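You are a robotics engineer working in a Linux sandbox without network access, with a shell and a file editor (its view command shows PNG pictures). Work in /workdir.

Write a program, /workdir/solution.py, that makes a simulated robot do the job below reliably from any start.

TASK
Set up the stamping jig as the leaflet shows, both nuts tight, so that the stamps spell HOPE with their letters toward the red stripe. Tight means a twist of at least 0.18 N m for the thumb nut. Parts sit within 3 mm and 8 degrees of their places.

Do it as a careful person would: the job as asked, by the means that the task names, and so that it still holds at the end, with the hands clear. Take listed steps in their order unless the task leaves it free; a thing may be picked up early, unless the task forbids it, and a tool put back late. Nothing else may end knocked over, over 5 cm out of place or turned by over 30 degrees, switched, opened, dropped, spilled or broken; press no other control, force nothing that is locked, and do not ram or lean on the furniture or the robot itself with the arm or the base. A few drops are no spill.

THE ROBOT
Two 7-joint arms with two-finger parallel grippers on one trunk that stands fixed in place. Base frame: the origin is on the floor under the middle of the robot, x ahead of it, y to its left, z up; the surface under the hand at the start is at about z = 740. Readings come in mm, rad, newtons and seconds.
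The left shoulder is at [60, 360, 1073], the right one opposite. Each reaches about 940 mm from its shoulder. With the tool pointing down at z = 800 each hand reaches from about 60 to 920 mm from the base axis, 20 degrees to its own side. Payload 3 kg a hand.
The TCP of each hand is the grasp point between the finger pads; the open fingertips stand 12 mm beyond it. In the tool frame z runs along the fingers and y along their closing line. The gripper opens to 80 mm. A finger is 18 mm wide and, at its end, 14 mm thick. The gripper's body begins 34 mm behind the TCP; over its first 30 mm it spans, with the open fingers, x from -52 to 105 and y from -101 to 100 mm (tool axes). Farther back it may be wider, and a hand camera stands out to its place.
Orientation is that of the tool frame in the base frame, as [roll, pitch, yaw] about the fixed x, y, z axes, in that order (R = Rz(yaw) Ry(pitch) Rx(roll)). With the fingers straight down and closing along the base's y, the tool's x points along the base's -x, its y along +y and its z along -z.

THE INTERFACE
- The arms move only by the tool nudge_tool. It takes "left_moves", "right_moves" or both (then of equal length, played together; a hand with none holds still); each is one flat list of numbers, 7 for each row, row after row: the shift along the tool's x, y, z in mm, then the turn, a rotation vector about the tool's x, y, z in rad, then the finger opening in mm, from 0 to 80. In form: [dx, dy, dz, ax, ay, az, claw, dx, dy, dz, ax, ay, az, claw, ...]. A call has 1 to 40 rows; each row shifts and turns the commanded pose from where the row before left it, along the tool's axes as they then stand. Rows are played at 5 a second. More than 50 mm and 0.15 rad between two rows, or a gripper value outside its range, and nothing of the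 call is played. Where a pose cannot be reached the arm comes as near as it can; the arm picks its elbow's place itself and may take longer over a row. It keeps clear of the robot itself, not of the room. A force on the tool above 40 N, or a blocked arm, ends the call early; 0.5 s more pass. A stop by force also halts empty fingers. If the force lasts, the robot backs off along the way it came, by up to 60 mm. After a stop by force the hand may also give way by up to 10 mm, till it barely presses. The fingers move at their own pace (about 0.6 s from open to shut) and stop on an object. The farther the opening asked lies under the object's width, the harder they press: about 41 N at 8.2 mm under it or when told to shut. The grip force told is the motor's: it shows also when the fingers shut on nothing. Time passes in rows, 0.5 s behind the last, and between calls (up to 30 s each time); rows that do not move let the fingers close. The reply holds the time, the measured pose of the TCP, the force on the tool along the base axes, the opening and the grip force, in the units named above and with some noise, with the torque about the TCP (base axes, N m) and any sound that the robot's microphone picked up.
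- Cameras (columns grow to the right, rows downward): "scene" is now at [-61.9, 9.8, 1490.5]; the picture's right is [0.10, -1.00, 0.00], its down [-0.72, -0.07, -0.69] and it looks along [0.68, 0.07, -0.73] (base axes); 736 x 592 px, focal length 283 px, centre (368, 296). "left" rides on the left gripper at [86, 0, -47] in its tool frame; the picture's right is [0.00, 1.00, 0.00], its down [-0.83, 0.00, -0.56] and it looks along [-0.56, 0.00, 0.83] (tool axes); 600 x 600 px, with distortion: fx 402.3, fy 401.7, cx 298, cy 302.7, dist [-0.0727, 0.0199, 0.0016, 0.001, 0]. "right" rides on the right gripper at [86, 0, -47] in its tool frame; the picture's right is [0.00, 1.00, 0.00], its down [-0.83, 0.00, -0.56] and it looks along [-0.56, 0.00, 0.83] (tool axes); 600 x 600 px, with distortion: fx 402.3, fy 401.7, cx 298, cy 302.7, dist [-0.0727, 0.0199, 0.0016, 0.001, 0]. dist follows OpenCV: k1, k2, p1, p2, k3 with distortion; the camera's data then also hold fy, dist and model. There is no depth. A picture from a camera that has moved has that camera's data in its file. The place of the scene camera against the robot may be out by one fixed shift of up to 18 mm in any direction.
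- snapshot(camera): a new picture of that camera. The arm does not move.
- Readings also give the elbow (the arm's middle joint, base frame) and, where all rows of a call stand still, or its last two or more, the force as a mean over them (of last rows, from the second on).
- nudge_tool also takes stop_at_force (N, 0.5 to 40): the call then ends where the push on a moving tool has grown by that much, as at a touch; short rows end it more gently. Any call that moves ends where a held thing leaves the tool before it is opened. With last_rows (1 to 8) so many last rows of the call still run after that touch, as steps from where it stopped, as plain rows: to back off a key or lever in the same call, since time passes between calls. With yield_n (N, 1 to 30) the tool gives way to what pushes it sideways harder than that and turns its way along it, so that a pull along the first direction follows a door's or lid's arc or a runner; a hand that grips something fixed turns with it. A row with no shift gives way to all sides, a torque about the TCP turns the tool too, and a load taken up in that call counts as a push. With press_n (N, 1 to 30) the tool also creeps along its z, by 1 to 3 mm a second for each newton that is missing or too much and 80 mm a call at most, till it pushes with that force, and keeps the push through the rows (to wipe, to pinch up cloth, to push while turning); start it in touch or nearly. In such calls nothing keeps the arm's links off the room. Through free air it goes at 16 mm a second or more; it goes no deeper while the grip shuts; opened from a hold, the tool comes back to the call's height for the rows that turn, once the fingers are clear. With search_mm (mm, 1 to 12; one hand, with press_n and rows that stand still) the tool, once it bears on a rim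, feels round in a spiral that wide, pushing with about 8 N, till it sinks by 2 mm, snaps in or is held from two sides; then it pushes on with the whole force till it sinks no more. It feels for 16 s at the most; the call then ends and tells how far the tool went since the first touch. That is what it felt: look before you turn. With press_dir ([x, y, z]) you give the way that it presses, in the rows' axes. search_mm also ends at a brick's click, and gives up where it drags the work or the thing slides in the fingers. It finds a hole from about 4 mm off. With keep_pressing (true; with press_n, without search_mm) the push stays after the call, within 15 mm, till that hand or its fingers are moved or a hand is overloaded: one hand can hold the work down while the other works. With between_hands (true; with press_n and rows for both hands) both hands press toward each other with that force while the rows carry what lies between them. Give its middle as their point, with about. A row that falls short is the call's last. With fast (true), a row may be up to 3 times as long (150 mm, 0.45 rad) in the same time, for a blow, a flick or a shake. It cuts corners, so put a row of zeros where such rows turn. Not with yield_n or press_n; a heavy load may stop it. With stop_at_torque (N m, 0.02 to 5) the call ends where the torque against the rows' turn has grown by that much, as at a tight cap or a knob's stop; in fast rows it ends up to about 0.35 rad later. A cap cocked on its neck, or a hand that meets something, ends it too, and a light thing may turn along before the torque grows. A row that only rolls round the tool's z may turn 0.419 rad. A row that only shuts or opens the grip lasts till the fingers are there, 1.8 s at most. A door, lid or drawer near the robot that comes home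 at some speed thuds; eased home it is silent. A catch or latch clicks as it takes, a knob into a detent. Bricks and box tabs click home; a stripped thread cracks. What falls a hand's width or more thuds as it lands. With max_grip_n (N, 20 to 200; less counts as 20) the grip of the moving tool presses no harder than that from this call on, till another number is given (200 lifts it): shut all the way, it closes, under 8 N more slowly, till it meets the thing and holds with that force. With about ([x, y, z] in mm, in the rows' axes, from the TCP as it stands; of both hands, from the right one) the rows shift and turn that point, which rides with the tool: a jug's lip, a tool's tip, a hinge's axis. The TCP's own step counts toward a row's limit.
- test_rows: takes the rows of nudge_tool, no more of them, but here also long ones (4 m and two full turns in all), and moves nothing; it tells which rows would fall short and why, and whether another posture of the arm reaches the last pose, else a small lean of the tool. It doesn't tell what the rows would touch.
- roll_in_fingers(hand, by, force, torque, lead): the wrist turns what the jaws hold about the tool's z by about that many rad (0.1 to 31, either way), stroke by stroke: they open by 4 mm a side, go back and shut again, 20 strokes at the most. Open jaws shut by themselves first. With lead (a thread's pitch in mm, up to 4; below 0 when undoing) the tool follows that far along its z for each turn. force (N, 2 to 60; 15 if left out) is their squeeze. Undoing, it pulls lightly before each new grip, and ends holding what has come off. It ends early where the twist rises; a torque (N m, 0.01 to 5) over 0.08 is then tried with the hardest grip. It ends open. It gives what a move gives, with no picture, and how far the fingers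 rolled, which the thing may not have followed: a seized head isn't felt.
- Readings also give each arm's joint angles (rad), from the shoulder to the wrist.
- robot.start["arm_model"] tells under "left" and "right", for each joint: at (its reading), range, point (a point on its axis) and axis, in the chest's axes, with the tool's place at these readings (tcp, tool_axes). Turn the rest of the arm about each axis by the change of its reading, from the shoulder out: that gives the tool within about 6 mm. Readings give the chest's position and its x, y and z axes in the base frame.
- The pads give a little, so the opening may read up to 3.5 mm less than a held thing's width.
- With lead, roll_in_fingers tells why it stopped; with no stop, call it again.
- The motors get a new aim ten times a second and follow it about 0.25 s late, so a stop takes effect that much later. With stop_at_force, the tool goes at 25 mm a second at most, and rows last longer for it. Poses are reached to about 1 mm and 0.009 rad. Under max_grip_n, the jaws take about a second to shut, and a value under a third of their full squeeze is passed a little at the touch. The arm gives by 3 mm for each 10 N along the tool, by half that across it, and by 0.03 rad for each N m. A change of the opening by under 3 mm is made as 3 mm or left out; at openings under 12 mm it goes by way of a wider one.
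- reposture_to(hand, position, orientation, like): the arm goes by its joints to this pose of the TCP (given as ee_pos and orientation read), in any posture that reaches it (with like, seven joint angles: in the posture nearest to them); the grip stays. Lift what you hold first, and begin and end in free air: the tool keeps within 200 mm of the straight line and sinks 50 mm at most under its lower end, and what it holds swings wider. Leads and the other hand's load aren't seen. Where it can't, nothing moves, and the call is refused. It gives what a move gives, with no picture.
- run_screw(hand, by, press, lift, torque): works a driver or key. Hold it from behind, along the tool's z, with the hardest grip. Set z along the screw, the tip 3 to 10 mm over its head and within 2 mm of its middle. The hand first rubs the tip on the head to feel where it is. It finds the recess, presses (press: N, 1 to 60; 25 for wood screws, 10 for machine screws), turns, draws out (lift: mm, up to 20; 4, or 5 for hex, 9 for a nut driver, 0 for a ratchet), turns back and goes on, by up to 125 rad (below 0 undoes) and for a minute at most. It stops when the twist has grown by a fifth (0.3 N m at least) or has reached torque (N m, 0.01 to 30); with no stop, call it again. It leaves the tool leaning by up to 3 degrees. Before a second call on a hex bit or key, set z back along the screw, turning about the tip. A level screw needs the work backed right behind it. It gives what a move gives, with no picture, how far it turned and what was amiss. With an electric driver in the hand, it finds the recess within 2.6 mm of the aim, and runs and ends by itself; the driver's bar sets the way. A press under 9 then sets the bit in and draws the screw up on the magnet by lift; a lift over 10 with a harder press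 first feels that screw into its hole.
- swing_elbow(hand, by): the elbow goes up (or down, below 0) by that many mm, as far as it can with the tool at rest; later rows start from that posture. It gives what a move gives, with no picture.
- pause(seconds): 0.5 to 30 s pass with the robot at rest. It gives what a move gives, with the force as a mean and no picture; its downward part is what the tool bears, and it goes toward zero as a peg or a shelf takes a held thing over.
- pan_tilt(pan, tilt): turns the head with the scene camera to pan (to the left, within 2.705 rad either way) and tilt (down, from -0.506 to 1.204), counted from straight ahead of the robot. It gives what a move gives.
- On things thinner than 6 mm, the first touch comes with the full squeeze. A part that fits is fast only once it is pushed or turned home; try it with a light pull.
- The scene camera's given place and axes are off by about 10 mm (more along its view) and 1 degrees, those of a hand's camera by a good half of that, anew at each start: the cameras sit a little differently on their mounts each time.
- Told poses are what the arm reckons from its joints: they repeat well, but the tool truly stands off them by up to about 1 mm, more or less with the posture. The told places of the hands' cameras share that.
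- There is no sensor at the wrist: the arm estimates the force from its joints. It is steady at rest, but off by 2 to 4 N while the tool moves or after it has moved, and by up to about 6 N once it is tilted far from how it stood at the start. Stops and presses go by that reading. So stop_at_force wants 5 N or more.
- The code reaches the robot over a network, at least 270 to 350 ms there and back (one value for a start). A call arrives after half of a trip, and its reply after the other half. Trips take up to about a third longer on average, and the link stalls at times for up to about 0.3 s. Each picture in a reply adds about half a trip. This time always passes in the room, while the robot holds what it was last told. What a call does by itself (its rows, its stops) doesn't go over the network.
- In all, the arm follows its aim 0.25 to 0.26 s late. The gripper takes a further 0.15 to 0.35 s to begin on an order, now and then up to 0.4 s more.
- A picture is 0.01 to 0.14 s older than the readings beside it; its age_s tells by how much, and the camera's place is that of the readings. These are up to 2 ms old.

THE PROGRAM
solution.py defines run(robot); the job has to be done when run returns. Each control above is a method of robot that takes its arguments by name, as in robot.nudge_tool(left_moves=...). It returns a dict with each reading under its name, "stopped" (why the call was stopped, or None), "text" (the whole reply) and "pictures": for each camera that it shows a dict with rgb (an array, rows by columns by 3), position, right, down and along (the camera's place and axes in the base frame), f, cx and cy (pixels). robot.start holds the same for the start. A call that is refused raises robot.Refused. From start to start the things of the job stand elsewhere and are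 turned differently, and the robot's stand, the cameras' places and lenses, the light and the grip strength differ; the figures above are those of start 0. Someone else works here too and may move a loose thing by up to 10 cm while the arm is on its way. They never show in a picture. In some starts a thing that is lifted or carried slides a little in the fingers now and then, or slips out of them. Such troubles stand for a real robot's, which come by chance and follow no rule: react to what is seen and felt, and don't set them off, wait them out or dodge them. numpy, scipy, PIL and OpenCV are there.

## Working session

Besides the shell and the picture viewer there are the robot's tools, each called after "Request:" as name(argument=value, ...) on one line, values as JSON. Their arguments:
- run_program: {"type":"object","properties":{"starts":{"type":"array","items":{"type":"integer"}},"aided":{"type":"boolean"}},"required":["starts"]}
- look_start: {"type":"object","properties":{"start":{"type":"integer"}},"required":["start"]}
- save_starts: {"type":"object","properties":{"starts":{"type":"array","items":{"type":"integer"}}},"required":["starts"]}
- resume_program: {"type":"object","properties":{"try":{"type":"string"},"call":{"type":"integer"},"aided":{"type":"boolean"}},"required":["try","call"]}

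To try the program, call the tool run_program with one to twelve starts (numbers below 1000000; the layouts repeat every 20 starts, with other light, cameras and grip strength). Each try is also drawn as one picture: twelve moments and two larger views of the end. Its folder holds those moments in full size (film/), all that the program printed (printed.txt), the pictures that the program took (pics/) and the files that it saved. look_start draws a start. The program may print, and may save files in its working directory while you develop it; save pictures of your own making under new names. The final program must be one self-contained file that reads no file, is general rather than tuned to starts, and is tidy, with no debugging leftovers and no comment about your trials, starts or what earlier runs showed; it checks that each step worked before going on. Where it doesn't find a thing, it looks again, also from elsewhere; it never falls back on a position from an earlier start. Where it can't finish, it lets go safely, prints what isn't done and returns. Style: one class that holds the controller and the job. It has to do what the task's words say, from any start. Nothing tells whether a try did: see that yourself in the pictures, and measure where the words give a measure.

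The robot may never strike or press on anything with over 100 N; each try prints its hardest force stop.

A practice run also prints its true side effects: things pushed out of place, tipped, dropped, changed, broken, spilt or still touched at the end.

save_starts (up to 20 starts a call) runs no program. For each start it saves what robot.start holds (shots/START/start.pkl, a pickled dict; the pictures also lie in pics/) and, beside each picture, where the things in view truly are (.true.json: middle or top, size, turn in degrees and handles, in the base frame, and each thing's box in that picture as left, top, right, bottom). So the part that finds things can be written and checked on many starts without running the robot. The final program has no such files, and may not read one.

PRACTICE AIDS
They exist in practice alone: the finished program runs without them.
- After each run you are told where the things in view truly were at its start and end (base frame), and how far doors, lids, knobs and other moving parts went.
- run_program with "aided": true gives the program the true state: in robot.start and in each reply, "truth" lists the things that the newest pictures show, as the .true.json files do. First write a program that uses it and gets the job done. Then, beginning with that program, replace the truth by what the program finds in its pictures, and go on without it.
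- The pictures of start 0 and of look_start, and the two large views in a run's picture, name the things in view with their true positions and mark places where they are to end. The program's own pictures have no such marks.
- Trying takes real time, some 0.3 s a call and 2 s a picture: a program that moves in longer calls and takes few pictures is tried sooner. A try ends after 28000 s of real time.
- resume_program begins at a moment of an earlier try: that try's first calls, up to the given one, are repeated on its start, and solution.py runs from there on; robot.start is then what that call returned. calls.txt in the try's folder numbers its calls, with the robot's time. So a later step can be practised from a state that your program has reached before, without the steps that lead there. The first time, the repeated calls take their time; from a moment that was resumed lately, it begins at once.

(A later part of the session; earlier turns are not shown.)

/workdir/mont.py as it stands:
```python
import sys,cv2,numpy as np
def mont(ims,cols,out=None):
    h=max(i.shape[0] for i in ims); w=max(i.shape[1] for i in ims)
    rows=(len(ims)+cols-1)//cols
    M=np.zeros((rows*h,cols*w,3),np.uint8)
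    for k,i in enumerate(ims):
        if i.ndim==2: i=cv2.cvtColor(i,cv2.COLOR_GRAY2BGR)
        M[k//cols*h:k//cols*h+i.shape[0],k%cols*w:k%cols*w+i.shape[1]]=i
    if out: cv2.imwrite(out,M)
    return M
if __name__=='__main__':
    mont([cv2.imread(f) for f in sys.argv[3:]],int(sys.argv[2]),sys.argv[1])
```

View /workdir/v/a.png

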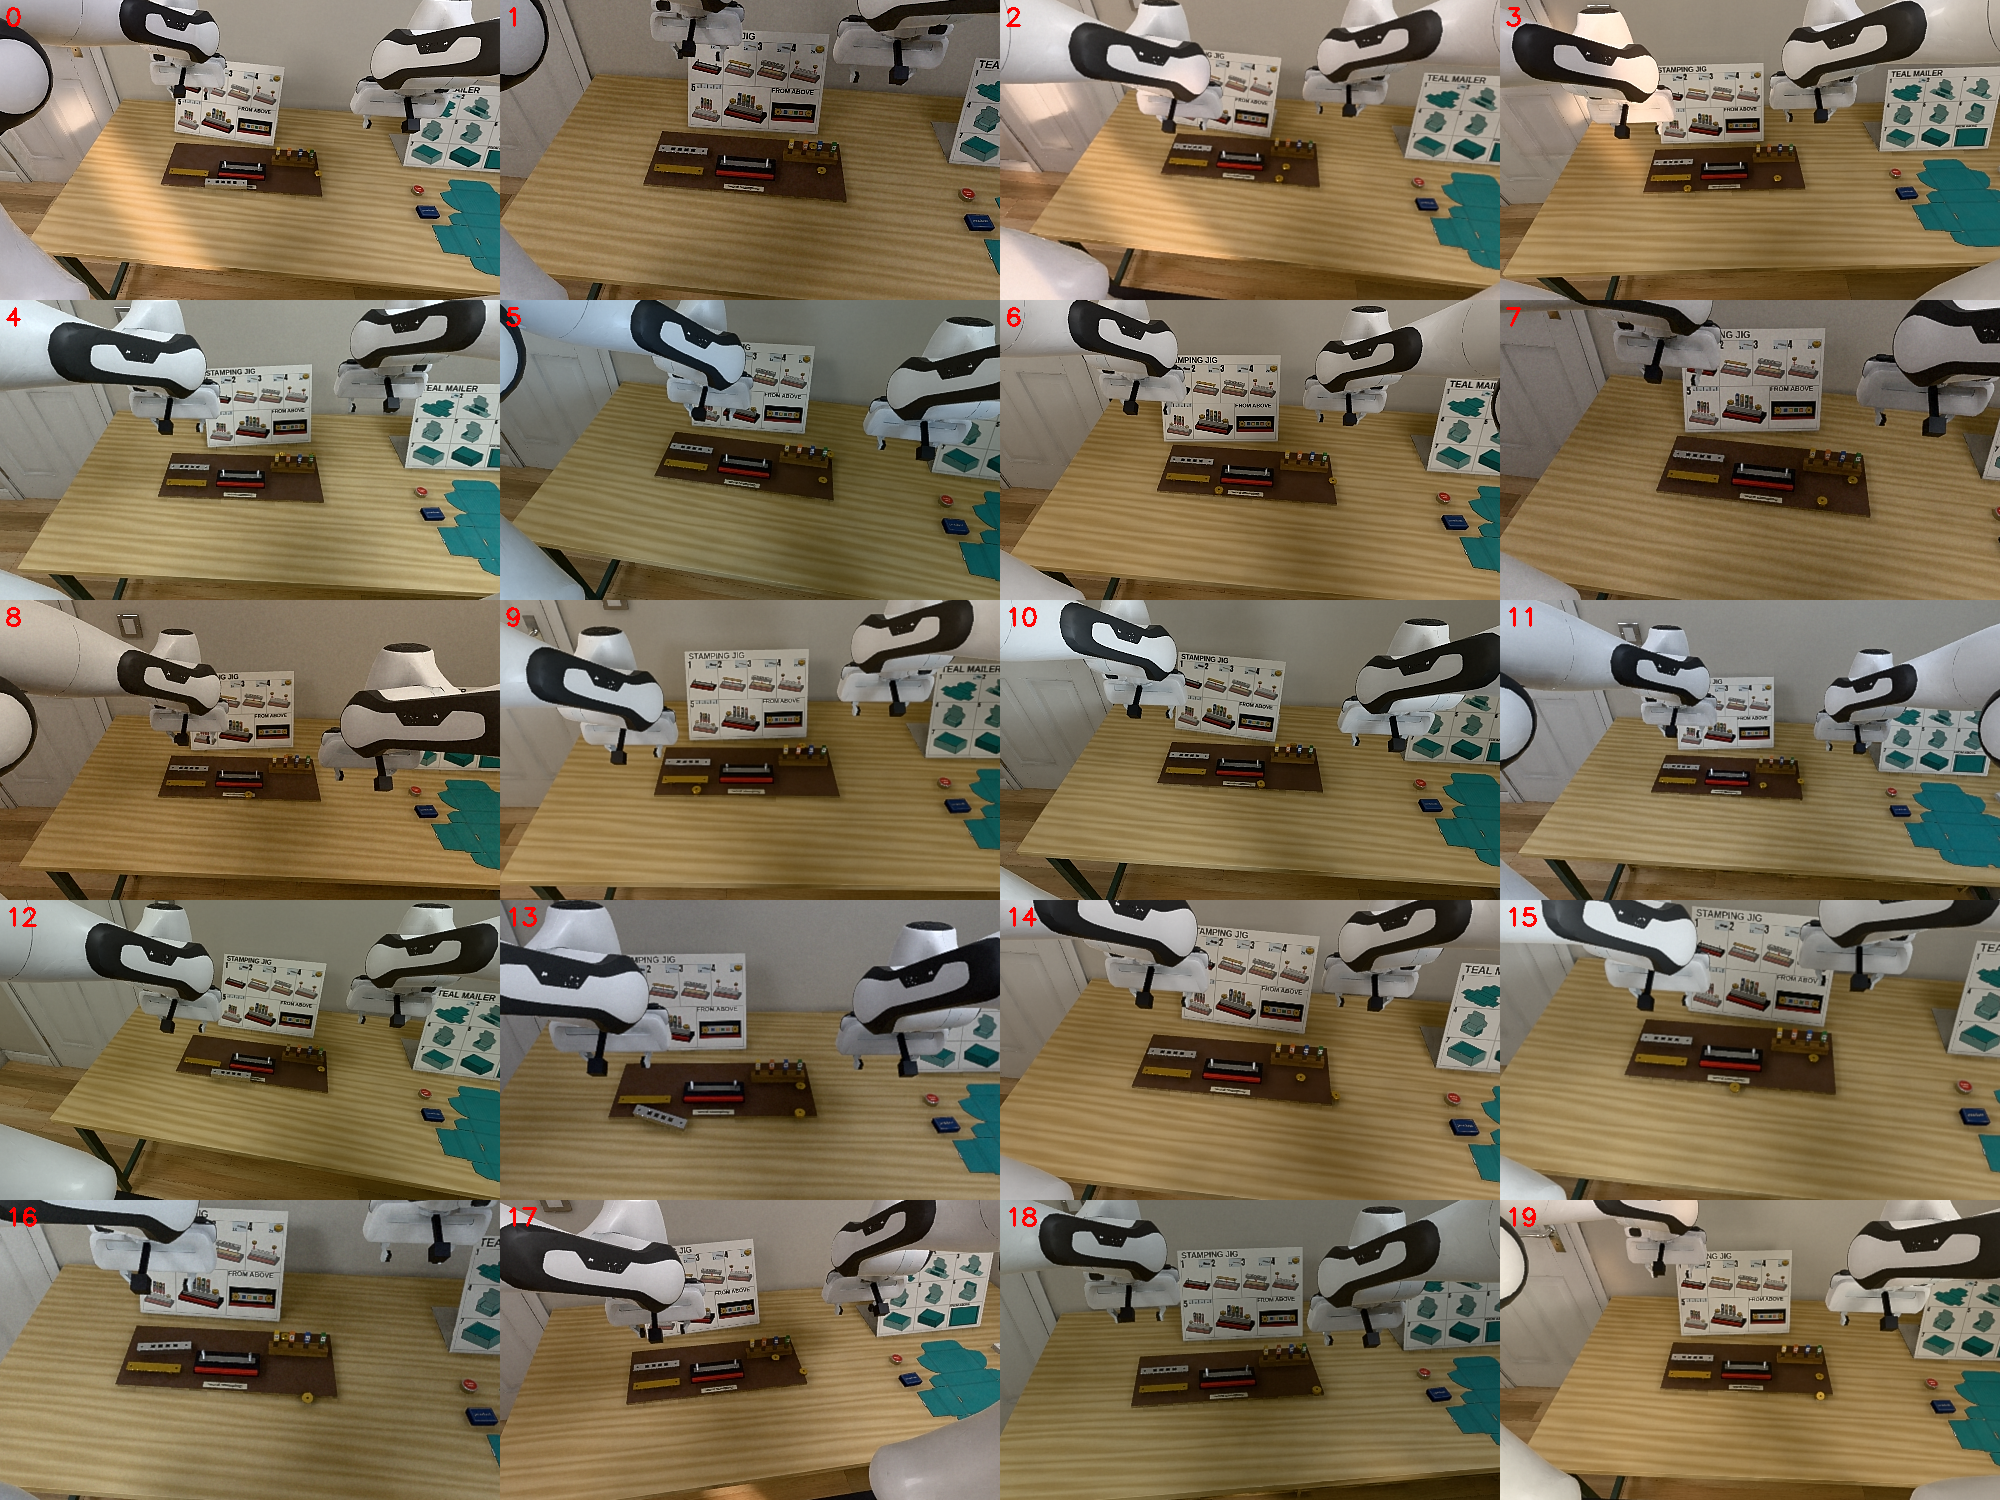

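```bash
cd /workdir; cat > base.py <<'E'
import numpy as np, cv2, pickle
from scipy.spatial.transform import Rotation as Rot

DOWN = np.diag([-1.0, 1.0, -1.0])
def Rz(a): return Rot.from_rotvec([0,0,a]).as_matrix()
def Ry(a): return Rot.from_rotvec([0,a,0]).as_matrix()
def Rx(a): return Rot.from_rotvec([a,0,0]).as_matrix()

class Base:
    def __init__(s, robot):
        s.r = robot; s.last = robot.start
        s.grip = {h: robot.start[h+'_width'] for h in ('left','right')}
        s.n=0
    def pose(s,h):
        return np.array(s.last[h+'_ee_pos'],float), Rot.from_euler('xyz',s.last[h+'_orientation']).as_matrix()
    def rows(s,h,p,R,g,step=40,ang=0.14,p0=None,R0=None):
        if p0 is None: p0,R0=s.pose(h)
        rv=Rot.from_matrix(R0.T@R).as_rotvec()
        n=int(max(1,np.ceil(np.linalg.norm(p-p0)/step),np.ceil(np.linalg.norm(rv)/ang)))
        out=[];Rc=R0
        for i in range(n):
            out.append(list(Rc.T@(p-p0)/n)+list(rv/n)+[g])
            Rc=Rc@Rot.from_rotvec(rv/n).as_matrix()
        return out
    def move(s,h,p=None,R=None,g=None,step=40,hold=1,**kw):
        p0,R0=s.pose(h)
        p=p0 if p is None else np.array(p,float); R=R0 if R is None else R
        if g is not None: s.grip[h]=g
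        rows=s.rows(h,p,R,s.grip[h],step)+[[0]*6+[s.grip[h]]]*hold
        for i in range(0,len(rows),40):
            s.last=s.r.nudge_tool(**{h+'_moves':[float(x) for r in rows[i:i+40] for x in r]},**kw)
            if s.last['stopped']: break
        p1,R1=s.pose(h)
        print(h,'->',np.round(p,1),'at',p1,'rot err',np.round(Rot.from_matrix(R1@R.T).as_rotvec(),3),'F',s.last[h+'_force'],'T',s.last[h+'_wrist_torque'],'w',s.last[h+'_width'],s.last[h+'_finger_force'],s.last['stopped'],list(s.last.get('pictures',{})),'t',s.last['time_s'])
        return s.last
    def snap(s,h,name):
        r=s.r.snapshot(camera=h)
        pic=r['pictures'][h]
        d={k:v for k,v in r.items() if k!='pictures'}
        pickle.dump(dict(pic=pic,rd=d),open(name+'.pkl','wb'))
        cv2.imwrite(name+'.png',pic['rgb'][:,:,::-1])
        return r
E
cat base.py > solution.py; cat >> solution.py <<'E'
def run(robot):
    b=Base(robot)
    print(robot.start['truth'])
    # start 1: jig 587,50
    r=b.move('left',[600,200,1000],DOWN)
    print(r['text']); print(r.keys())
    b.move('right',[560,-350,1000],DOWN)
    b.move('left',[640,140,900],Ry(-0.6)@DOWN); r=b.snap('left','leaf1'); print(r['text']); print(r.keys(), r['pictures']['left'].keys())
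    b.move('left',[640,-40,900],Ry(-0.6)@DOWN); b.snap('left','leaf2')
    b.move('left',[700,-40,960],Ry(-0.6)@DOWN); b.snap('left','leaf3')
    b.move('left',[700,140,960],Ry(-0.6)@DOWN); b.snap('left','leaf4')
    b.move('left',[700,-40,860],Ry(-0.6)@DOWN); b.snap('left','leaf5')
    b.move('left',[700,140,860],Ry(-0.6)@DOWN); b.snap('left','leaf6')
    b.move('left',[587,50,860],DOWN); b.snap('left','jig1')
    b.move('left',[540,50,830],DOWN); b.snap('left','jig2')
    b.move('left',[562,240,830],DOWN); b.snap('left','plate1')
    b.move('left',[520,240,790],DOWN); b.snap('left','plate2')
    b.move('left',[622,240,800],DOWN); b.snap('left','guide1')
    b.move('left',[562,340,900],DOWN)
    b.move('right',[652,-135,860],DOWN); b.snap('right','st1')
    b.move('right',[610,-135,845],DOWN); b.snap('right','st2')
    b.move('right',[570,-166,790],DOWN); b.snap('right','nut1')
    b.move('right',[570,-166,900],DOWN)
E
```

```text
(no output)
```

Request:
run_program(starts=[1], aided=true)

```text
start 1: the program ran to its end; ended at 43 s after 32 calls; force stops 0; side effects: none; picture: runs/002_start1/film.png
truly, at the start (base frame, mm): brass name plate middle [562.0, 240.0, 760.0], turned -90.0 degrees; stamp guide middle [632.0, 240.0, 759.0], turned -90.0 degrees; blue letter stamp middle [652.0, -155.0, 785.0], turned -90.0 degrees; yellow letter stamp middle [652.0, -75.0, 785.0], turned -90.0 degrees; green letter stamp middle [652.0, -195.0, 785.0], turned -90.0 degrees; orange letter stamp middle [652.0, -115.0, 785.0], turned -90.0 degrees; thumb nut middle [696.0, -147.0, 756.0], turned 71.0 degrees; thumb nut middle [599.0, -166.0, 756.0], turned 28.0 degrees; stamping jig middle [587.0, 50.0, 777.0], turned -90.0 degrees;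 stamping jig leaflet middle [862.0, 46.0, 873.0], turned -89.0 degrees; brown job board middle [617.0, 50.0, 755.0], turned -90.0 degrees
truly, at the end (base frame, mm): brass name plate middle [562.0, 240.0, 760.0], turned -90.0 degrees; stamp guide middle [632.0, 240.0, 759.0], turned -90.0 degrees; blue letter stamp middle [652.0, -155.0, 785.0], turned -90.0 degrees; yellow letter stamp middle [652.0, -75.0, 785.0], turned -90.0 degrees; green letter stamp middle [652.0, -195.0, 785.0], turned -90.0 degrees; orange letter stamp middle [652.0, -115.0, 785.0], turned -90.0 degrees; thumb nut middle [696.0, -147.0, 756.0], turned 71.0 degrees; thumb nut middle [599.0, -166.0, 756.0], turned 28.0 degrees; stamping jig middle [587.0, 50.0, 777.0], turned -90.0 degrees; brown job board middle [617.0, 50.0, 755.0], turned -90.0 degrees; stamping jig leaflet middle [862.0, 46.0, 873.0], turned -89.0 degrees; wax tin middle [562.0, -560.0, 748.0], turned -90.0 degrees; pendant box middle [472.0, -560.0, 749.0], turned -86.0 degrees
truly, parts that move: teal mailer left inner wall turns from 90 (shut) to 0 (open) degrees: -0 at the start, -0 to -0 on the way, -0 at the end; teal mailer left lid wing turns from 90 (shut) to 0 (open) degrees: 0 at the start, 0 to 0 on the way, 0 at the end; teal mailer left wall top turns from 90 (shut) to 0 (open) degrees: -0 at the start, -0 to -0 on the way, -0 at the end; teal mailer left back ear turns from 90 (shut) to 0 (open) degrees: 0 at the start, 0 to 0 on the way, 0 at the end
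 139.9 899.1] rot err [-0.001  0.001 -0.   ] F [-0.3, -2.0, -0.9] T [0.11, -0.08, 0.36] w 79.9 0.0 None [] t 5.9
taken
dict_keys(['stopped', 'text', 'taken', 'truth', 'pictures']) dict_keys(['position', 'right', 'down', 'along', 'f', 'cx', 'cy', 'fy', 'dist', 'model', 'age_s', 'rgb'])
left -> [640. -40. 900.] at [639.1 -40.4 899.3] rot err [-0.     0.003  0.   ] F [-1.9, -3.7, -1.4] T [0.48, -0.27, 0.57] w 79.9 0.2 None [] t 8.5
left -> [700. -40. 960.] at [700.6 -39.4 960.9] rot err [ 0.    -0.002  0.001] F [0.0, -1.2, -1.8] T [0.17, -0.25, 0.32] w 79.9 0.1 None [] t 10.7
left -> [700. 140. 960.] at [699.5 140.  960. ] rot err [ 0.    -0.002 -0.001] F [-1.2, 0.3, 0.4] T [-0.02, -0.24, 0.25] w 79.9 0.1 None [] t 13.5
left -> [700. -40. 860.] at [700.  -40.2 859.3] rot err [ 0.001 -0.001  0.001] F [-0.9, -2.5, 1.1] T [0.27, 0.06, 0.46] w 79.9 0.1 None [] t 16.4
left -> [700. 140. 860.] at [700.4 140.  860.2] rot err [-0.001  0.005 -0.001] F [0.6, -1.9, 0.8] T [0.2, 0.13, 0.5] w 79.9 0.0 None [] t 19.2
left -> [587.  50. 860.] at [586.6  49.5 860.5] rot err [-0.002 -0.005 -0.002] F [2.0, -2.0, 0.1] T [0.42, 0.17, 0.22] w 79.9 0.0 None [] t 22.0
left -> [540.  50. 830.] at [540.5  50.6 829.9] rot err [ 0.008  0.005 -0.001] F [2.2, -2.9, -1.4] T [0.21, 0.32, 0.22] w 79.9 0.1 None [] t 24.0
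left -> [562. 240. 830.] at [561.5 240.2 829.4] rot err [-0.005 -0.     0.005] F [1.8, -2.0, -2.8] T [0.47, 0.36, 0.18] w 79.9 0.1 None [] t 26.8
left -> [520. 240. 790.] at [520.2 240.4 790. ] rot err [ 0.004  0.002 -0.004] F [0.7, -1.2, -0.9] T [0.13, 0.3, 0.26] w 79.9 0.1 None [] t 28.8
left -> [622. 240. 800.] at [621.8 239.9 800.2] rot err [-0.004 -0.005  0.005] F [0.7, -2.6, -0.8] T [0.33, 0.01, 0.23] w 79.9 0.1 None [] t 31.0
left -> [562. 340. 900.] at [562.6 340.5 899.6] rot err [-0.004  0.    -0.006] F [-0.1, -0.9, -1.1] T [0.06, -0.06, 0.37] w 79.9 0.0 None [] t 33.5
right -> [ 652. -135.  860.] at [ 652.3 -135.5  859.8] rot err [-0.002  0.    -0.002] F [1.3, 0.1, 0.5] T [0.07, 0.0, 0.14] w 79.9 0.1 None [] t 36.1
right -> [ 610. -135.  845.] at [ 610.  -134.7  845.6] rot err [-0.002 -0.002 -0.004] F [-0.5, 0.3, 0.2] T [0.06, -0.06, 0.35] w 79.9 0.0 None [] t 38.3
right -> [ 570. -166.  790.] at [ 570.6 -166.6  789.1] rot err [-0.002 -0.002  0.005] F [1.3, 0.4, -1.8] T [-0.11, -0.06, 0.11] w 79.9 0.1 None [] t 40.3
right -> [ 570. -166.  900.] at [ 569.9 -166.   900.7] rot err [ 0.007  0.004 -0.002] F [2.8, -0.5, 0.2] T [0.1, 0.04, 0.09] w 79.9 0.1 None [] t 42.6
```

```bash
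cd /workdir; ls runs/002_start1 runs/002_start1/*/; head -c 5000 runs/002_start1/printed.txt; cat runs/002_start1/calls.txt | head; cd runs/002_start1; python3 - <<'E'
import sys; sys.path.insert(0,'/workdir')
from mont import *
import glob
f=lambda n: glob.glob('**/'+n+'.png',recursive=True)[0]
mont([cv2.rotate(cv2.imread(f(f'leaf{i}')),cv2.ROTATE_180) for i in range(1,7)],3,'/workdir/v/a.png')
mont([cv2.rotate(cv2.imread(f(n)),cv2.ROTATE_180) for n in 'jig1 jig2 plate1 plate2 guide1 st1 st2 nut1'.split()],3,'/workdir/v/b.png')
E
```

```text
runs/002_start1:
calls.txt
film
film.png
guide1.pkl
guide1.png
jig1.pkl
jig1.png
jig2.pkl
jig2.png
leaf1.pkl
leaf1.png
leaf2.pkl
leaf2.png
leaf3.pkl
leaf3.png
leaf4.pkl
leaf4.png
leaf5.pkl
leaf5.png
leaf6.pkl
leaf6.png
nut1.pkl
nut1.png
pics
plate1.pkl
plate1.png
plate2.pkl
plate2.png
printed.txt
solution.py
st1.pkl
st1.png
st2.pkl
st2.png

runs/002_start1/film/:
00_0s.png
01_6s.png
02_6s.png
03_11s.png
04_16s.png
05_22s.png
06_22s.png
07_27s.png
08_34s.png
09_39s.png
10_39s.png
11_43s.png

runs/002_start1/pics/:
000_left.json
000_left.png
000_right.json
000_right.png
000_scene.json
000_scene.png
005_left.json
005_left.png
007_left.json
007_left.png
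009_left.json
009_left.png
012_left.json
012_left.png
015_left.json
015_left.png
017_left.json
017_left.png
020_left.json
020_left.png
022_left.json
022_left.png
024_left.json
024_left.png
027_left.json
027_left.png
029_left.json
029_left.png
033_right.json
033_right.png
035_right.json
035_right.png
038_right.json
038_right.png
[{'name': 'brass name plate', 'centre': [562.0, 240.0, 760.0], 'size': [140.0, 26.0, 2.0], 'yaw': -90.0, 'tilt': 0, 'foot_top_z': [759.0, 760.0]}, {'name': 'stamp guide', 'centre': [632.0, 240.0, 759.0], 'size': [144.0, 26.0, 20.0], 'yaw': -90.0, 'tilt': 0, 'foot_top_z': [749.0, 769.0]}, {'name': 'blue letter stamp', 'centre': [652.0, -155.0, 785.0], 'size': [12.0, 12.0, 72.0], 'yaw': -90.0, 'tilt': 0, 'foot_top_z': [749.0, 821.0]}, {'name': 'yellow letter stamp', 'centre': [652.0, -75.0, 785.0], 'size': [12.0, 12.0, 72.0], 'yaw': -90.0, 'tilt': 0, 'foot_top_z': [749.0, 821.0]}, {'name': 'green letter stamp', 'centre': [652.0, -195.0, 785.0], 'size': [12.0, 12.0, 72.0], 'yaw': -90.0, 'tilt': 0, 'foot_top_z': [749.0, 821.0]}, {'name': 'orange letter stamp', 'centre': [652.0, -115.0, 785.0], 'size': [12.0, 12.0, 72.0], 'yaw': -90.0, 'tilt': 0, 'foot_top_z': [749.0, 821.0]}, {'name': 'thumb nut', 'centre': [696.0, -147.0, 756.0], 'size': [26.0, 26.0, 14.0], 'yaw': 71.0, 'tilt': 0, 'foot_top_z': [749.0, 763.0]}, {'name': 'thumb nut', 'centre': [599.0, -166.0, 756.0], 'size': [26.0, 26.0, 14.0], 'yaw': 28.0, 'tilt': 0, 'foot_top_z': [749.0, 763.0]}, {'name': 'stamping jig', 'centre': [587.0, 50.0, 777.0], 'size': [170.0, 70.0, 57.0], 'yaw': -90.0, 'tilt': 0, 'foot_top_z': [749.0, 806.0]}, {'name': 'stamping jig leaflet', 'centre': [862.0, 46.0, 873.0], 'size': [420.0, 193.0, 265.0], 'yaw': -89.0, 'tilt': 0, 'foot_top_z': [740.0, 1005.0]}, {'name': 'brown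 job board', 'centre': [617.0, 50.0, 755.0], 'size': [560.0, 220.0, 31.0], 'yaw': -90.0, 'tilt': 0, 'foot_top_z': [740.0, 771.0]}]
left -> [ 600.  200. 1000.] at [ 599.5  199.9 1000.8] rot err [-0.002 -0.002 -0.   ] F [-0.1, -1.6, 0.2] T [0.04, 0.15, 0.22] w 79.9 0.0 None [] t 1.6
time_s: 1.6
left_ee_pos: [599.5, 199.9, 1000.8]
left_orientation: [-3.14, 0.002, -3.142]
left_force: [-0.1, -1.6, 0.2]
left_wrist_torque: [0.04, 0.15, 0.22]
left_width: 79.9
left_finger_force: 0.0
left_joint angles: [0.22, 0.12, 0.07, 2.107, -0.01, 0.911, 0.297]
left_elbow: [175.9, 327.9, 1377.2]
right_ee_pos: [566.0, -216.5, 1094.8]
right_orientation: [3.14, -0.002, -3.141]
right_force: [0.1, 0.0, -0.6]
right_wrist_torque: [-0.05, 0.02, 0.08]
right_width: 79.9
right_finger_force: 0.1
right_joint angles: [0.182, -0.082, 0.093, 2.101, 0.01, 1.122, 0.267]
right_elbow: [114.1, -342.0, 1395.0]
left joints allow a turn about the tool's z of: [4.014, -1.745]
chest position: [-0.1, -0.0, 1073.0]
chest axes: [[1.0, 0.0, 0.0], [0.0, 1.0, 0.0], [0.0, 0.0, 1.0]]
head pan, tilt: [0.108, 0.836]
dict_keys(['stopped', 'text', 'time_s', 'left_ee_pos', 'left_orientation', 'left_force', 'left_wrist_torque', 'left_width', 'left_finger_force', 'left_joint angles', 'left_elbow', 'right_ee_pos', 'right_orientation', 'right_force', 'right_wrist_torque', 'right_width', 'right_finger_force', 'right_joint angles', 'right_elbow', "left joints allow a turn about the tool's z of", 'chest position', 'chest axes', 'head pan, tilt', 'truth', 'pictures'])
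right -> [ 560. -350. 1000.] at [ 559.2 -350.7  999.9] rot err [0.002 0.002 0.001] F [0.6, 0.3, 1.0] T [0.09, -0.04, 0.31] w 79.9 0.0 None [] t 3.6
left -> [640. 140. 900.] at [640.3 139.9 899.1] rot err [-0.001  0.001 -0.   ] F [-0.3, -2.0, -0.9] T [0.11, -0.08, 0.36] w 79.9 0.0 None [] t 5.9
taken
dict_keys(['stopped', 'text', 'taken', 'truth', 'pictures']) dict_keys(['position', 'right', 'down', 'along', 'f', 'cx', 'cy', 'fy', 'dist', 'model', 'age_s', 'rgb'])
left -> [640. -40. 900.] at [639.1 -40.4 899.3] rot err [-0.     0.003  0.   ] F [-1.9, -3.7, -1.4] T [0.48, -0.27, 0.57] w 79.9 0.2 None [] t 8.5
left -> [700. -40. 960.] at [700.6 -39.4 960.9] rot err [ 0.    -0.002  0.001] F [0.0, -1.2, -1.8] T [0.17, -0.25, 0.32] w 79.9 0.1 None [] t 10.7
left -> [700. 140. 960.] at [699.5 140.  960. ] rot err [ 0.    -0.002 -0.001] F [-1.2, 0.3, 0.4] T [-0.02, -0.24, 0.25] w 79.9 0.1 None [] t 13.5
left -> [700. -40. 860.] at [700.  -40.2 859.3] rot err [ 0.001 -0.001  0.001] F [-0.9, -2.5, 1.1] T [0.27, 0.06, 0.46] w 79.9 0.1 None [] t 16.4
left -> [700. 140. 860.] at [700.4 140.  860.2] rot err [-0.001  0.005 -0.001] F [0.6, -1.9, 0.8] T [0.2, 0.13, 0.5] w 79.9 0.0 None [] t 19.2
left -> [587.  50. 860.] at [586.6  49.5 860.5] rot err [-0.002 -0.005 -0.002] F [2.0, -2.0, 0.1] T [0.42, 0.17, 0.22] w 79.9 0.0 None [] t 22.0
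left -> [540.  50. 830.] at [540.5  50.6 829.9] rot err [ 0.008  0.005 -0.001] F [2.2, -2.9, -1.4] T [0.21, 0.32, 0.22] w 79.9 0.1 None [] t 24.0
left -> [562. 240. 830.] at [561.5 240.2 829.4] rot err [-0.005 -0.     0.005] F [1.8, -2.0, -2.8] T [0.47, 0.36, 0.18] w 79.9 0.1 None [] t 26.8
left -> [520. 240. 790.] at [520.2 240.4 790. ] rot err [ 0.004  0.002 -0.004] F [0.7, -1.2, -0.9] T [0.13, 0.3, 0.26] w 79.9 0.1 None [] t 28.8
left -> [622. 240. 800.] at [621.8 239.9 800.2] rot err [-0.004 -0.005  0.005] F [0.7, -2.6, -0.8] T [0.33, 0.01, 0.23] w 79.9 0.1 None [] t 31.0
left -> [562. 340. 900.] at [562.6 340.5 899.6] rot err [-0.004  0.    -0.001 1.6 s nudge_tool
2 3.6 s nudge_tool
3 5.9 s nudge_tool
4 6.2 s snapshot
5 8.5 s nudge_tool
6 8.9 s snapshot
7 10.7 s nudge_tool
8 11.2 s snapshot
9 13.5 s nudge_tool
10 13.9 s snapshot
```

View /workdir/v/a.png

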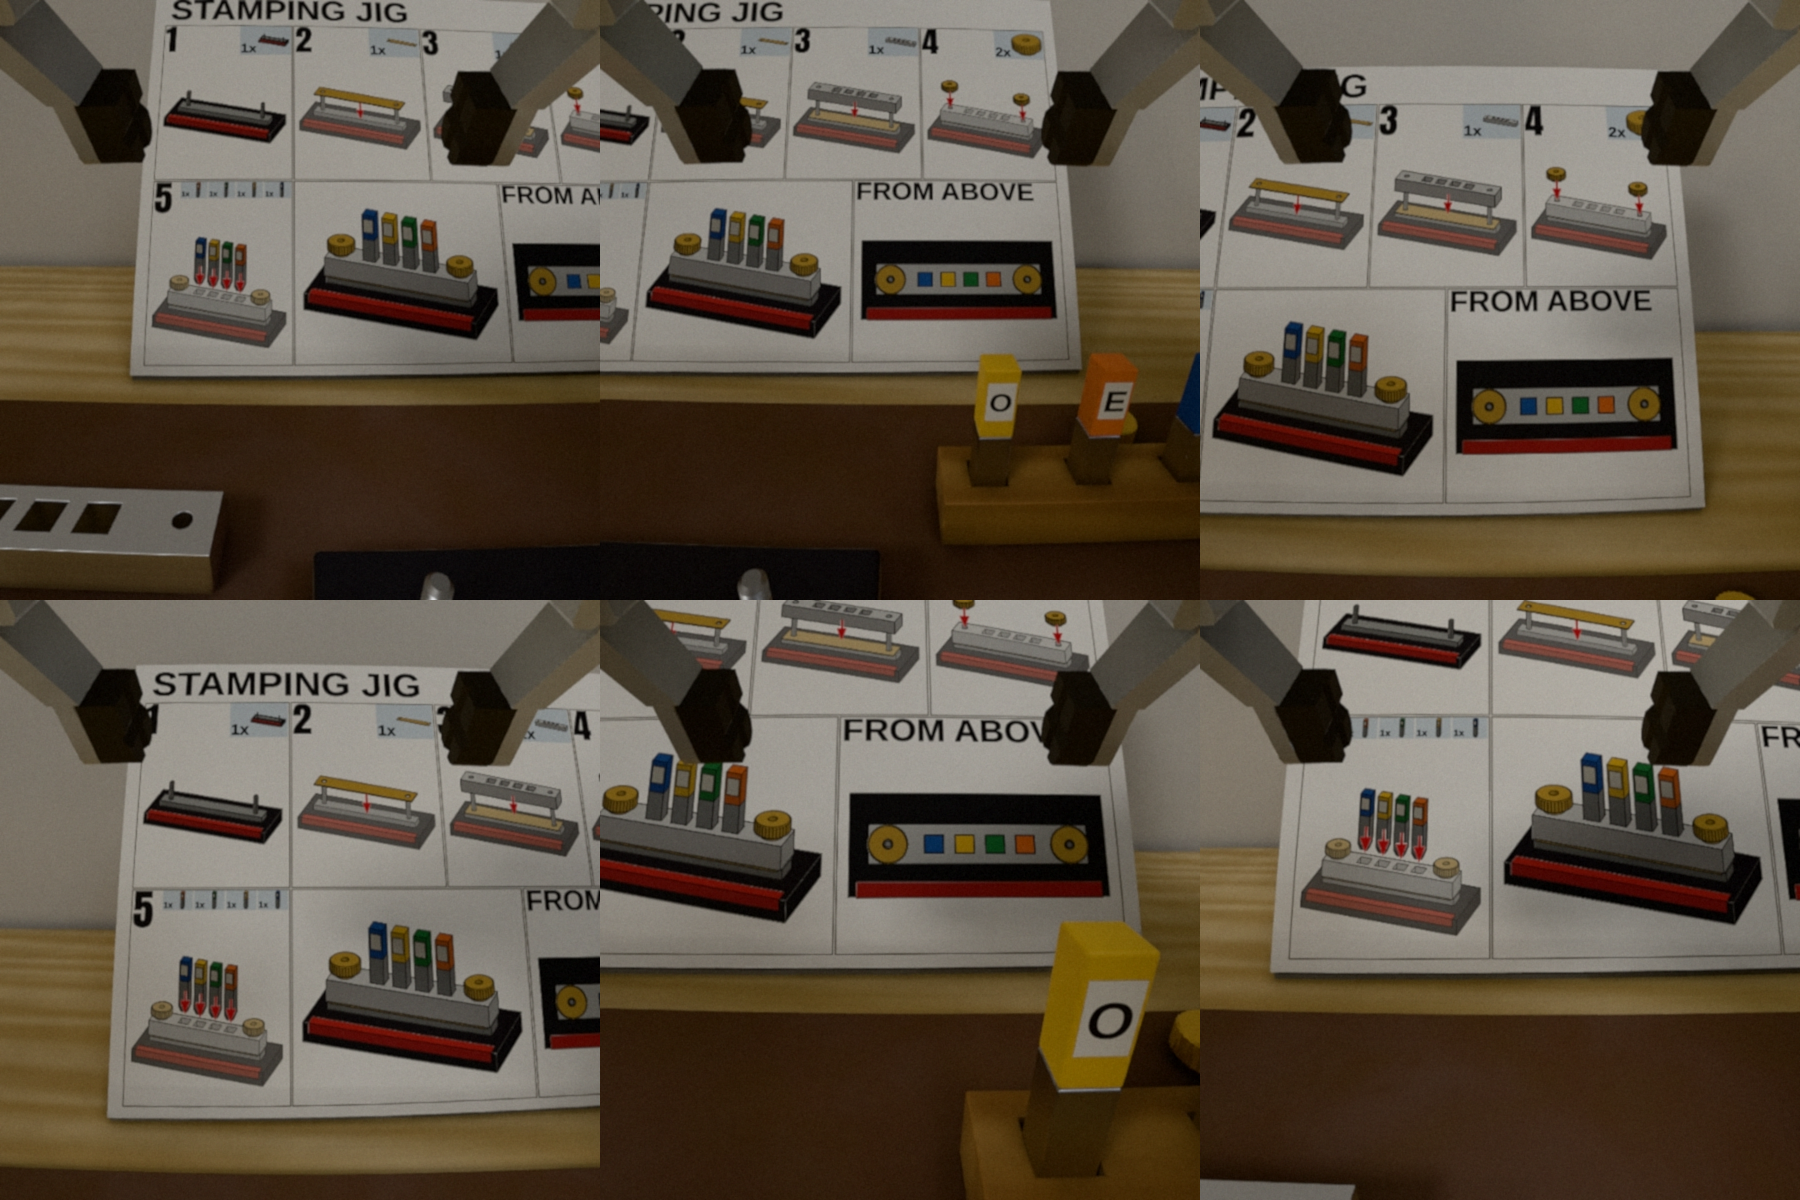

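View /workdir/v/b.png

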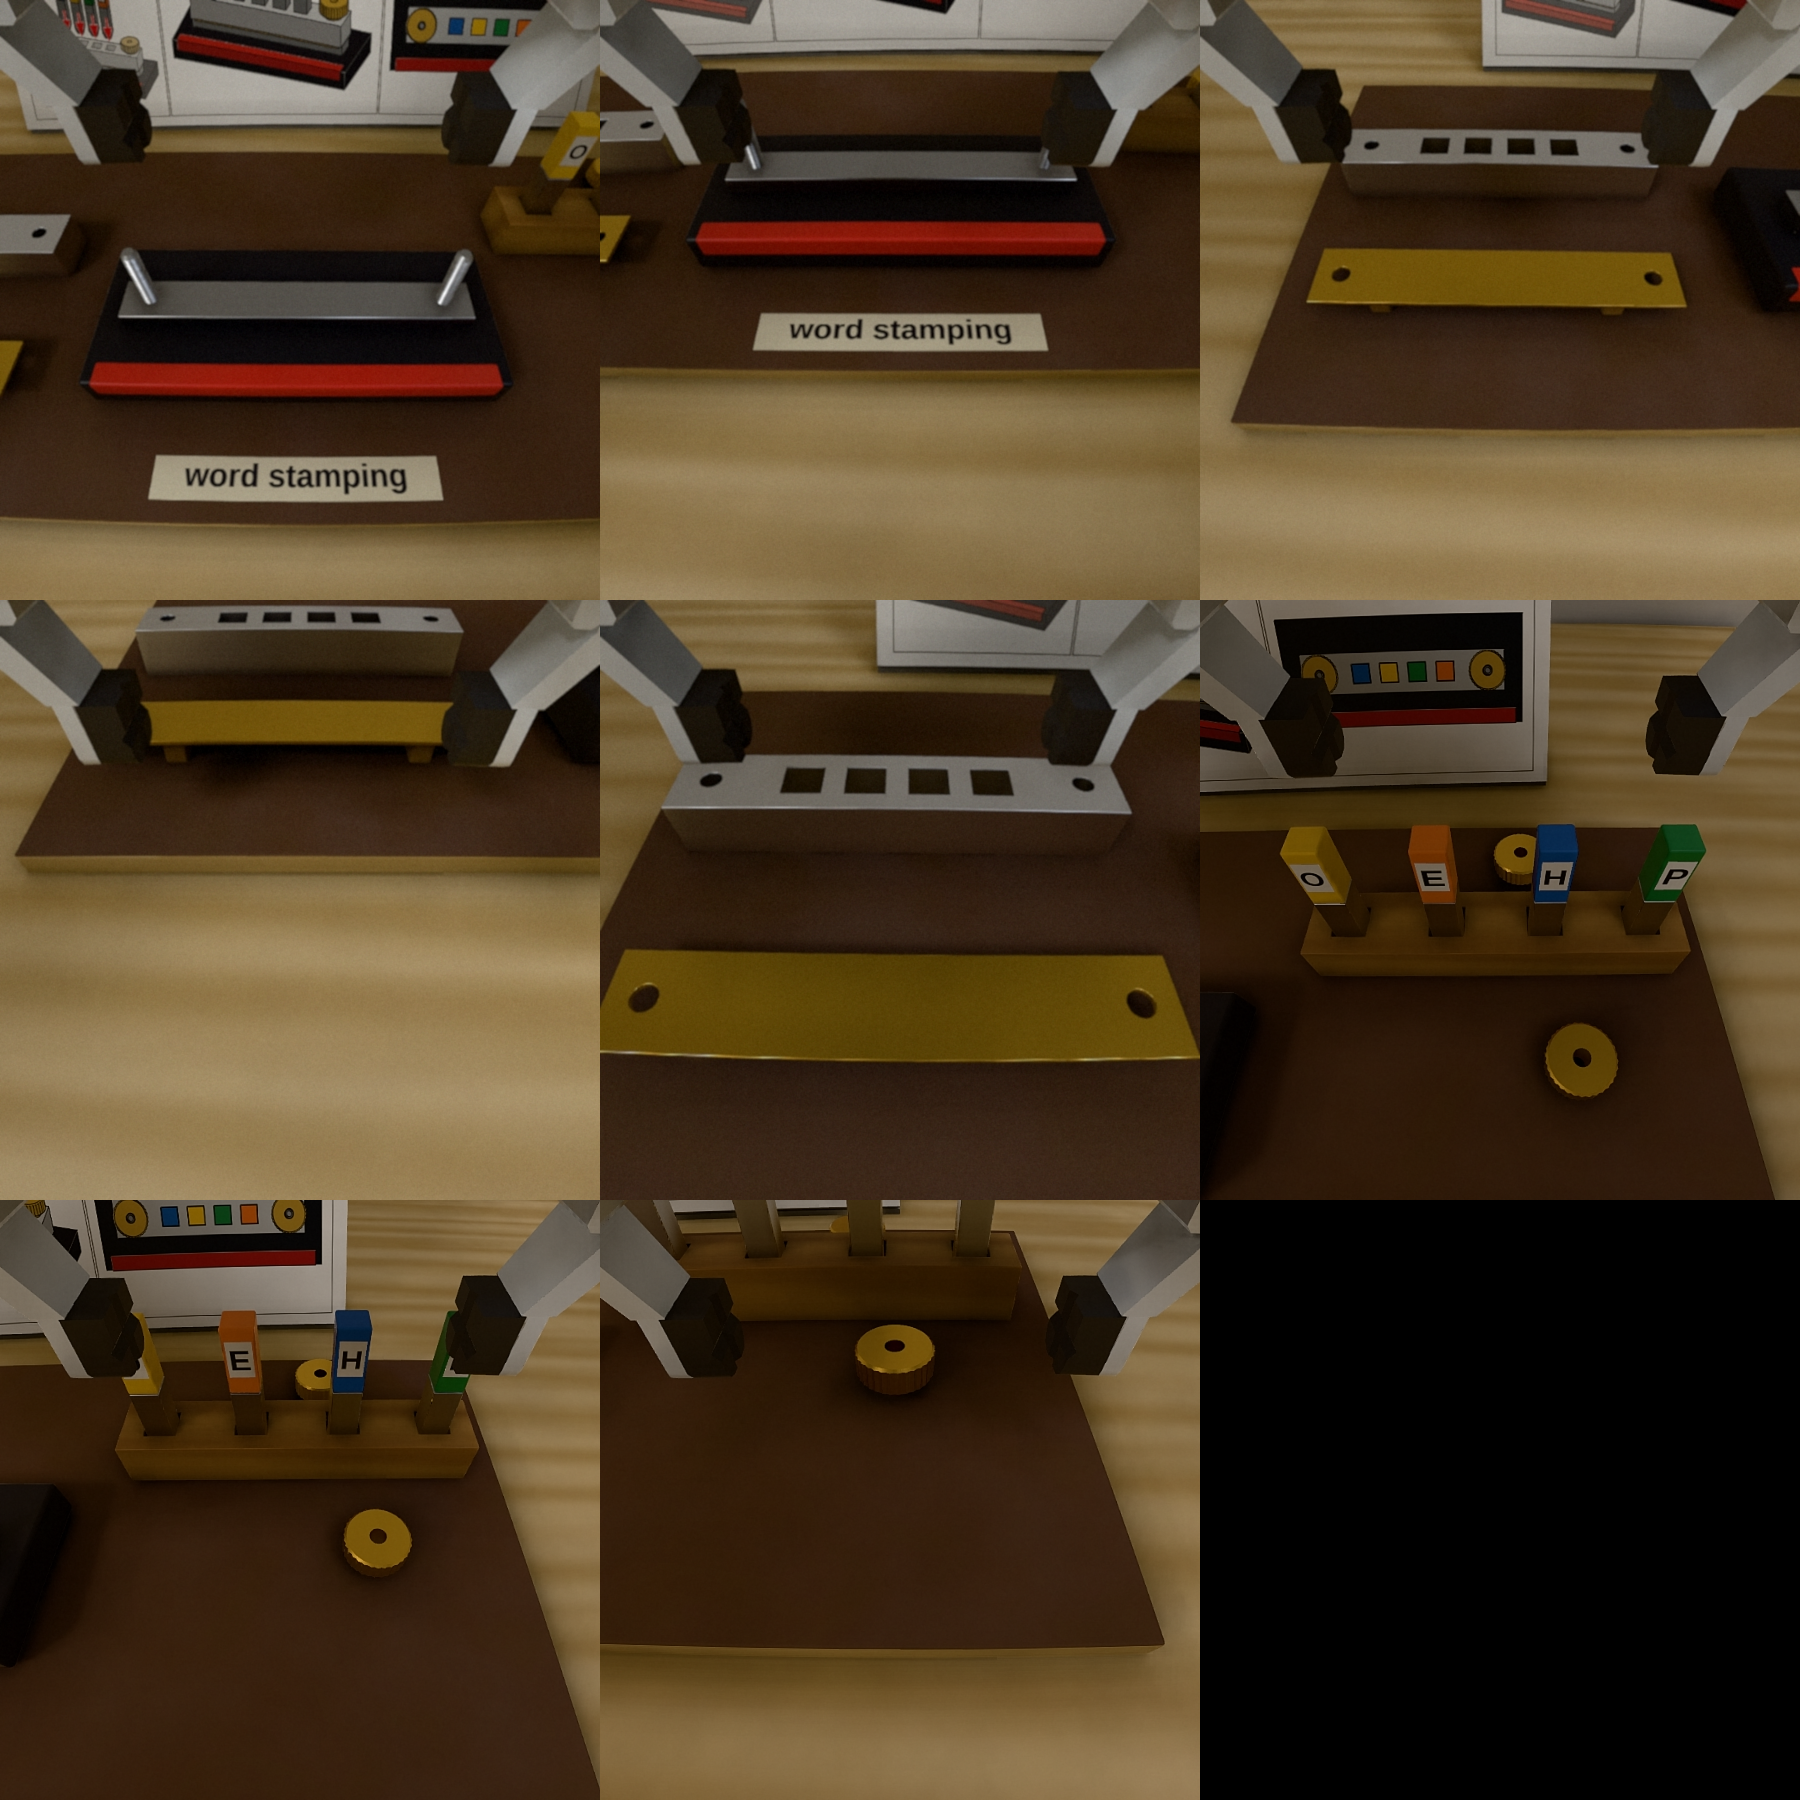

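View /workdir/runs/002_start1/film.png

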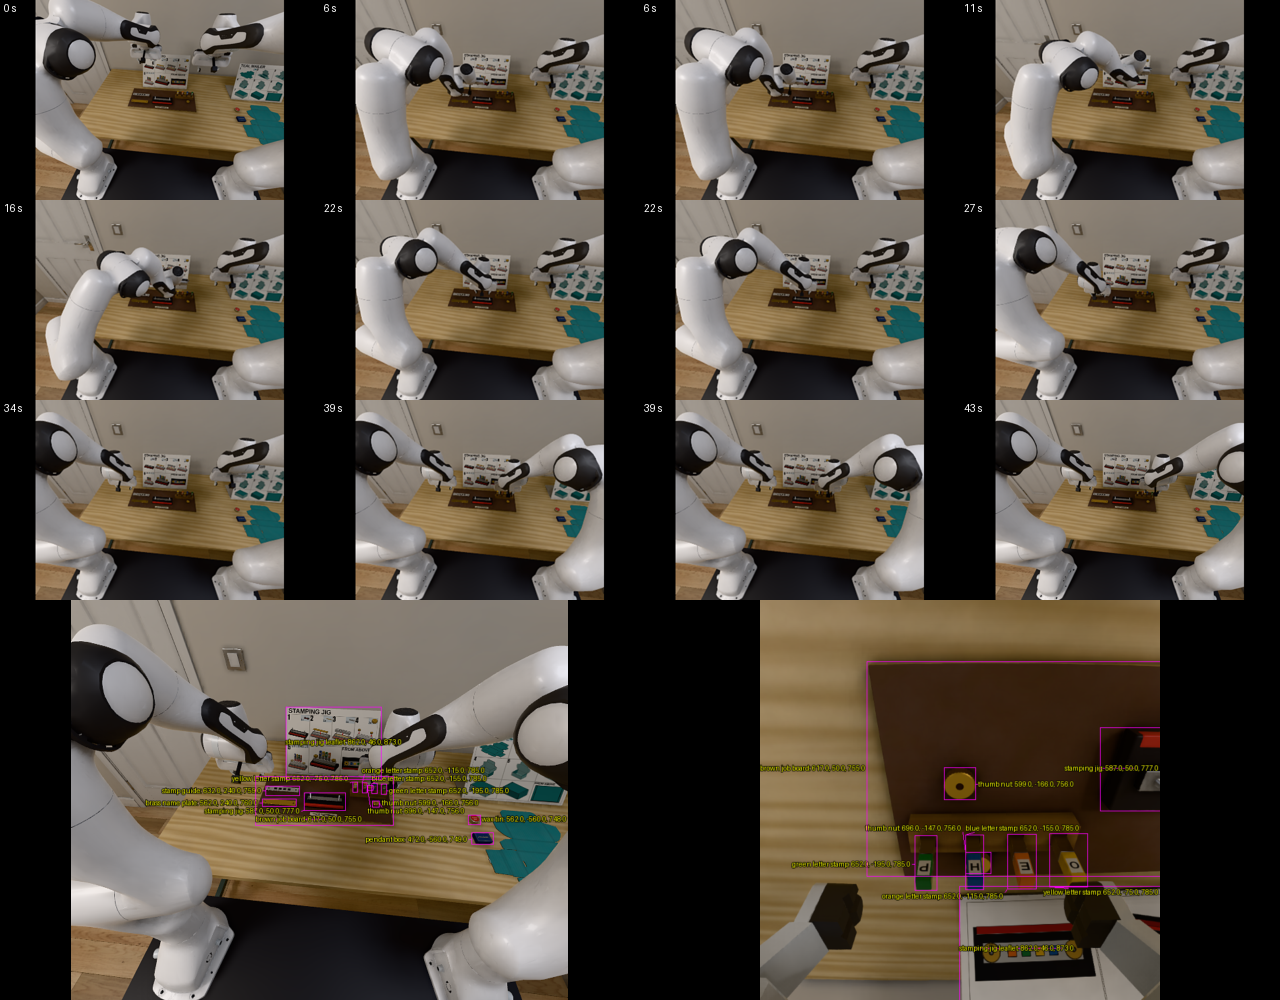

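```bash
cd /workdir; cat base.py > solution.py; cat >> solution.py <<'E'
def run(robot):
    b=Base(robot)
    b.move('right',[560,-350,1000],DOWN)
    b.move('left',[587,50,900],DOWN)
    def nud(rows,**kw):
        r=robot.nudge_tool(left_moves=[float(x) for q in rows for x in q],**kw); b.last=r
        p,R=b.pose('left')
        print(rows[0][:6],len(rows),p,np.round(Rot.from_matrix(R@DOWN.T).as_rotvec(),4),r['left_force'],r['time_s'])
    for i in range(3): nud([[0,0,0,0,0,0,80]])
    for i in range(5): nud([[0.3,0,0,0,0,0,80]])
    for i in range(5): nud([[-0.3,0,0,0,0,0,80]])
    for i in range(4): nud([[0,0.5,0,0,0,0,80]])
    for i in range(4): nud([[0,-0.5,0,0,0,0,80]])
    for i in range(4): nud([[0,0,0,0,0,0.003,80]])
    for i in range(4): nud([[0,0,0,0,0,-0.003,80]])
    for i in range(4): nud([[0,0,5,0,0,0,80]])
    for i in range(4): nud([[0,0,-5,0,0,0,80]])
    for i in range(2):
        nud([[0,0,2,0,0,0,80]]*10); nud([[0,0,-2,0,0,0,80]]*10)
    r=robot.test_rows(left_moves=[-300,-200,0,0,0,0,80]); print(r['text']); print({k:v for k,v in r.items() if k not in('truth',)})
    r=robot.test_rows(left_moves=[-30,-20,0,0,0,0,80]); print(r['text']); print({k:v for k,v in r.items() if k not in('truth',)})
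    r=robot.test_rows(left_moves=[0,0,0,0,0,-2.5,80]); print(r['text']); print({k:v for k,v in r.items() if k not in('truth',)})
    k=0
    def look(tgt,yaw,tilt,d,name):
        R=Rz(yaw)@Ry(tilt)@DOWN
        al=R@np.array([-0.563,0,0.8265]); c=np.array(tgt)-al*d
        p=c-R@np.array([86,0,-47.])
        b.move('left',p,R); b.snap('left',name)
    for yaw,tilt,d in [(0,0,200),(0,0.55,170),(0.8,0.2,190),(-0.8,0.2,190),(-1.57,0,190),(-1.57,0.55,170),(0,-0.3,220),(1.2,0.3,190)]:
        look([580,50,775],yaw,tilt,d,f'cal{k}'); k+=1
    for yaw,tilt,d in [(0,0,170),(0,0.55,160),(-1.57,0.3,170),(0,-0.3,200)]:
        look([597,240,765],yaw,tilt,d,f'cal{k}'); k+=1
    b.move('left',[562,200,950],DOWN)
    b.move('left',[562,-50,950],DOWN)
    for yaw,tilt,d in [(0,0,200),(0,0.55,200),(-1.2,0.3,200),(0,-0.4,200)]:
        look([640,-135,780],yaw,tilt,d,f'cal{k}'); k+=1
    b.move('left',[562,200,950],DOWN)
    b.move('left',[562,200,950],Rz(-1.5708)@DOWN)
    b.move('right',[562,-150,900],Rz(1.5708)@Ry(-0.9)@DOWN); b.snap('right','hand1')
    b.move('left',[562,100,950],DOWN); b.snap('right','hand2')
    b.move('left',None,None,0); b.snap('left','hand3')
    b.move('left',None,None,26); b.snap('left','hand4')
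E
```

```text
(no output)
```

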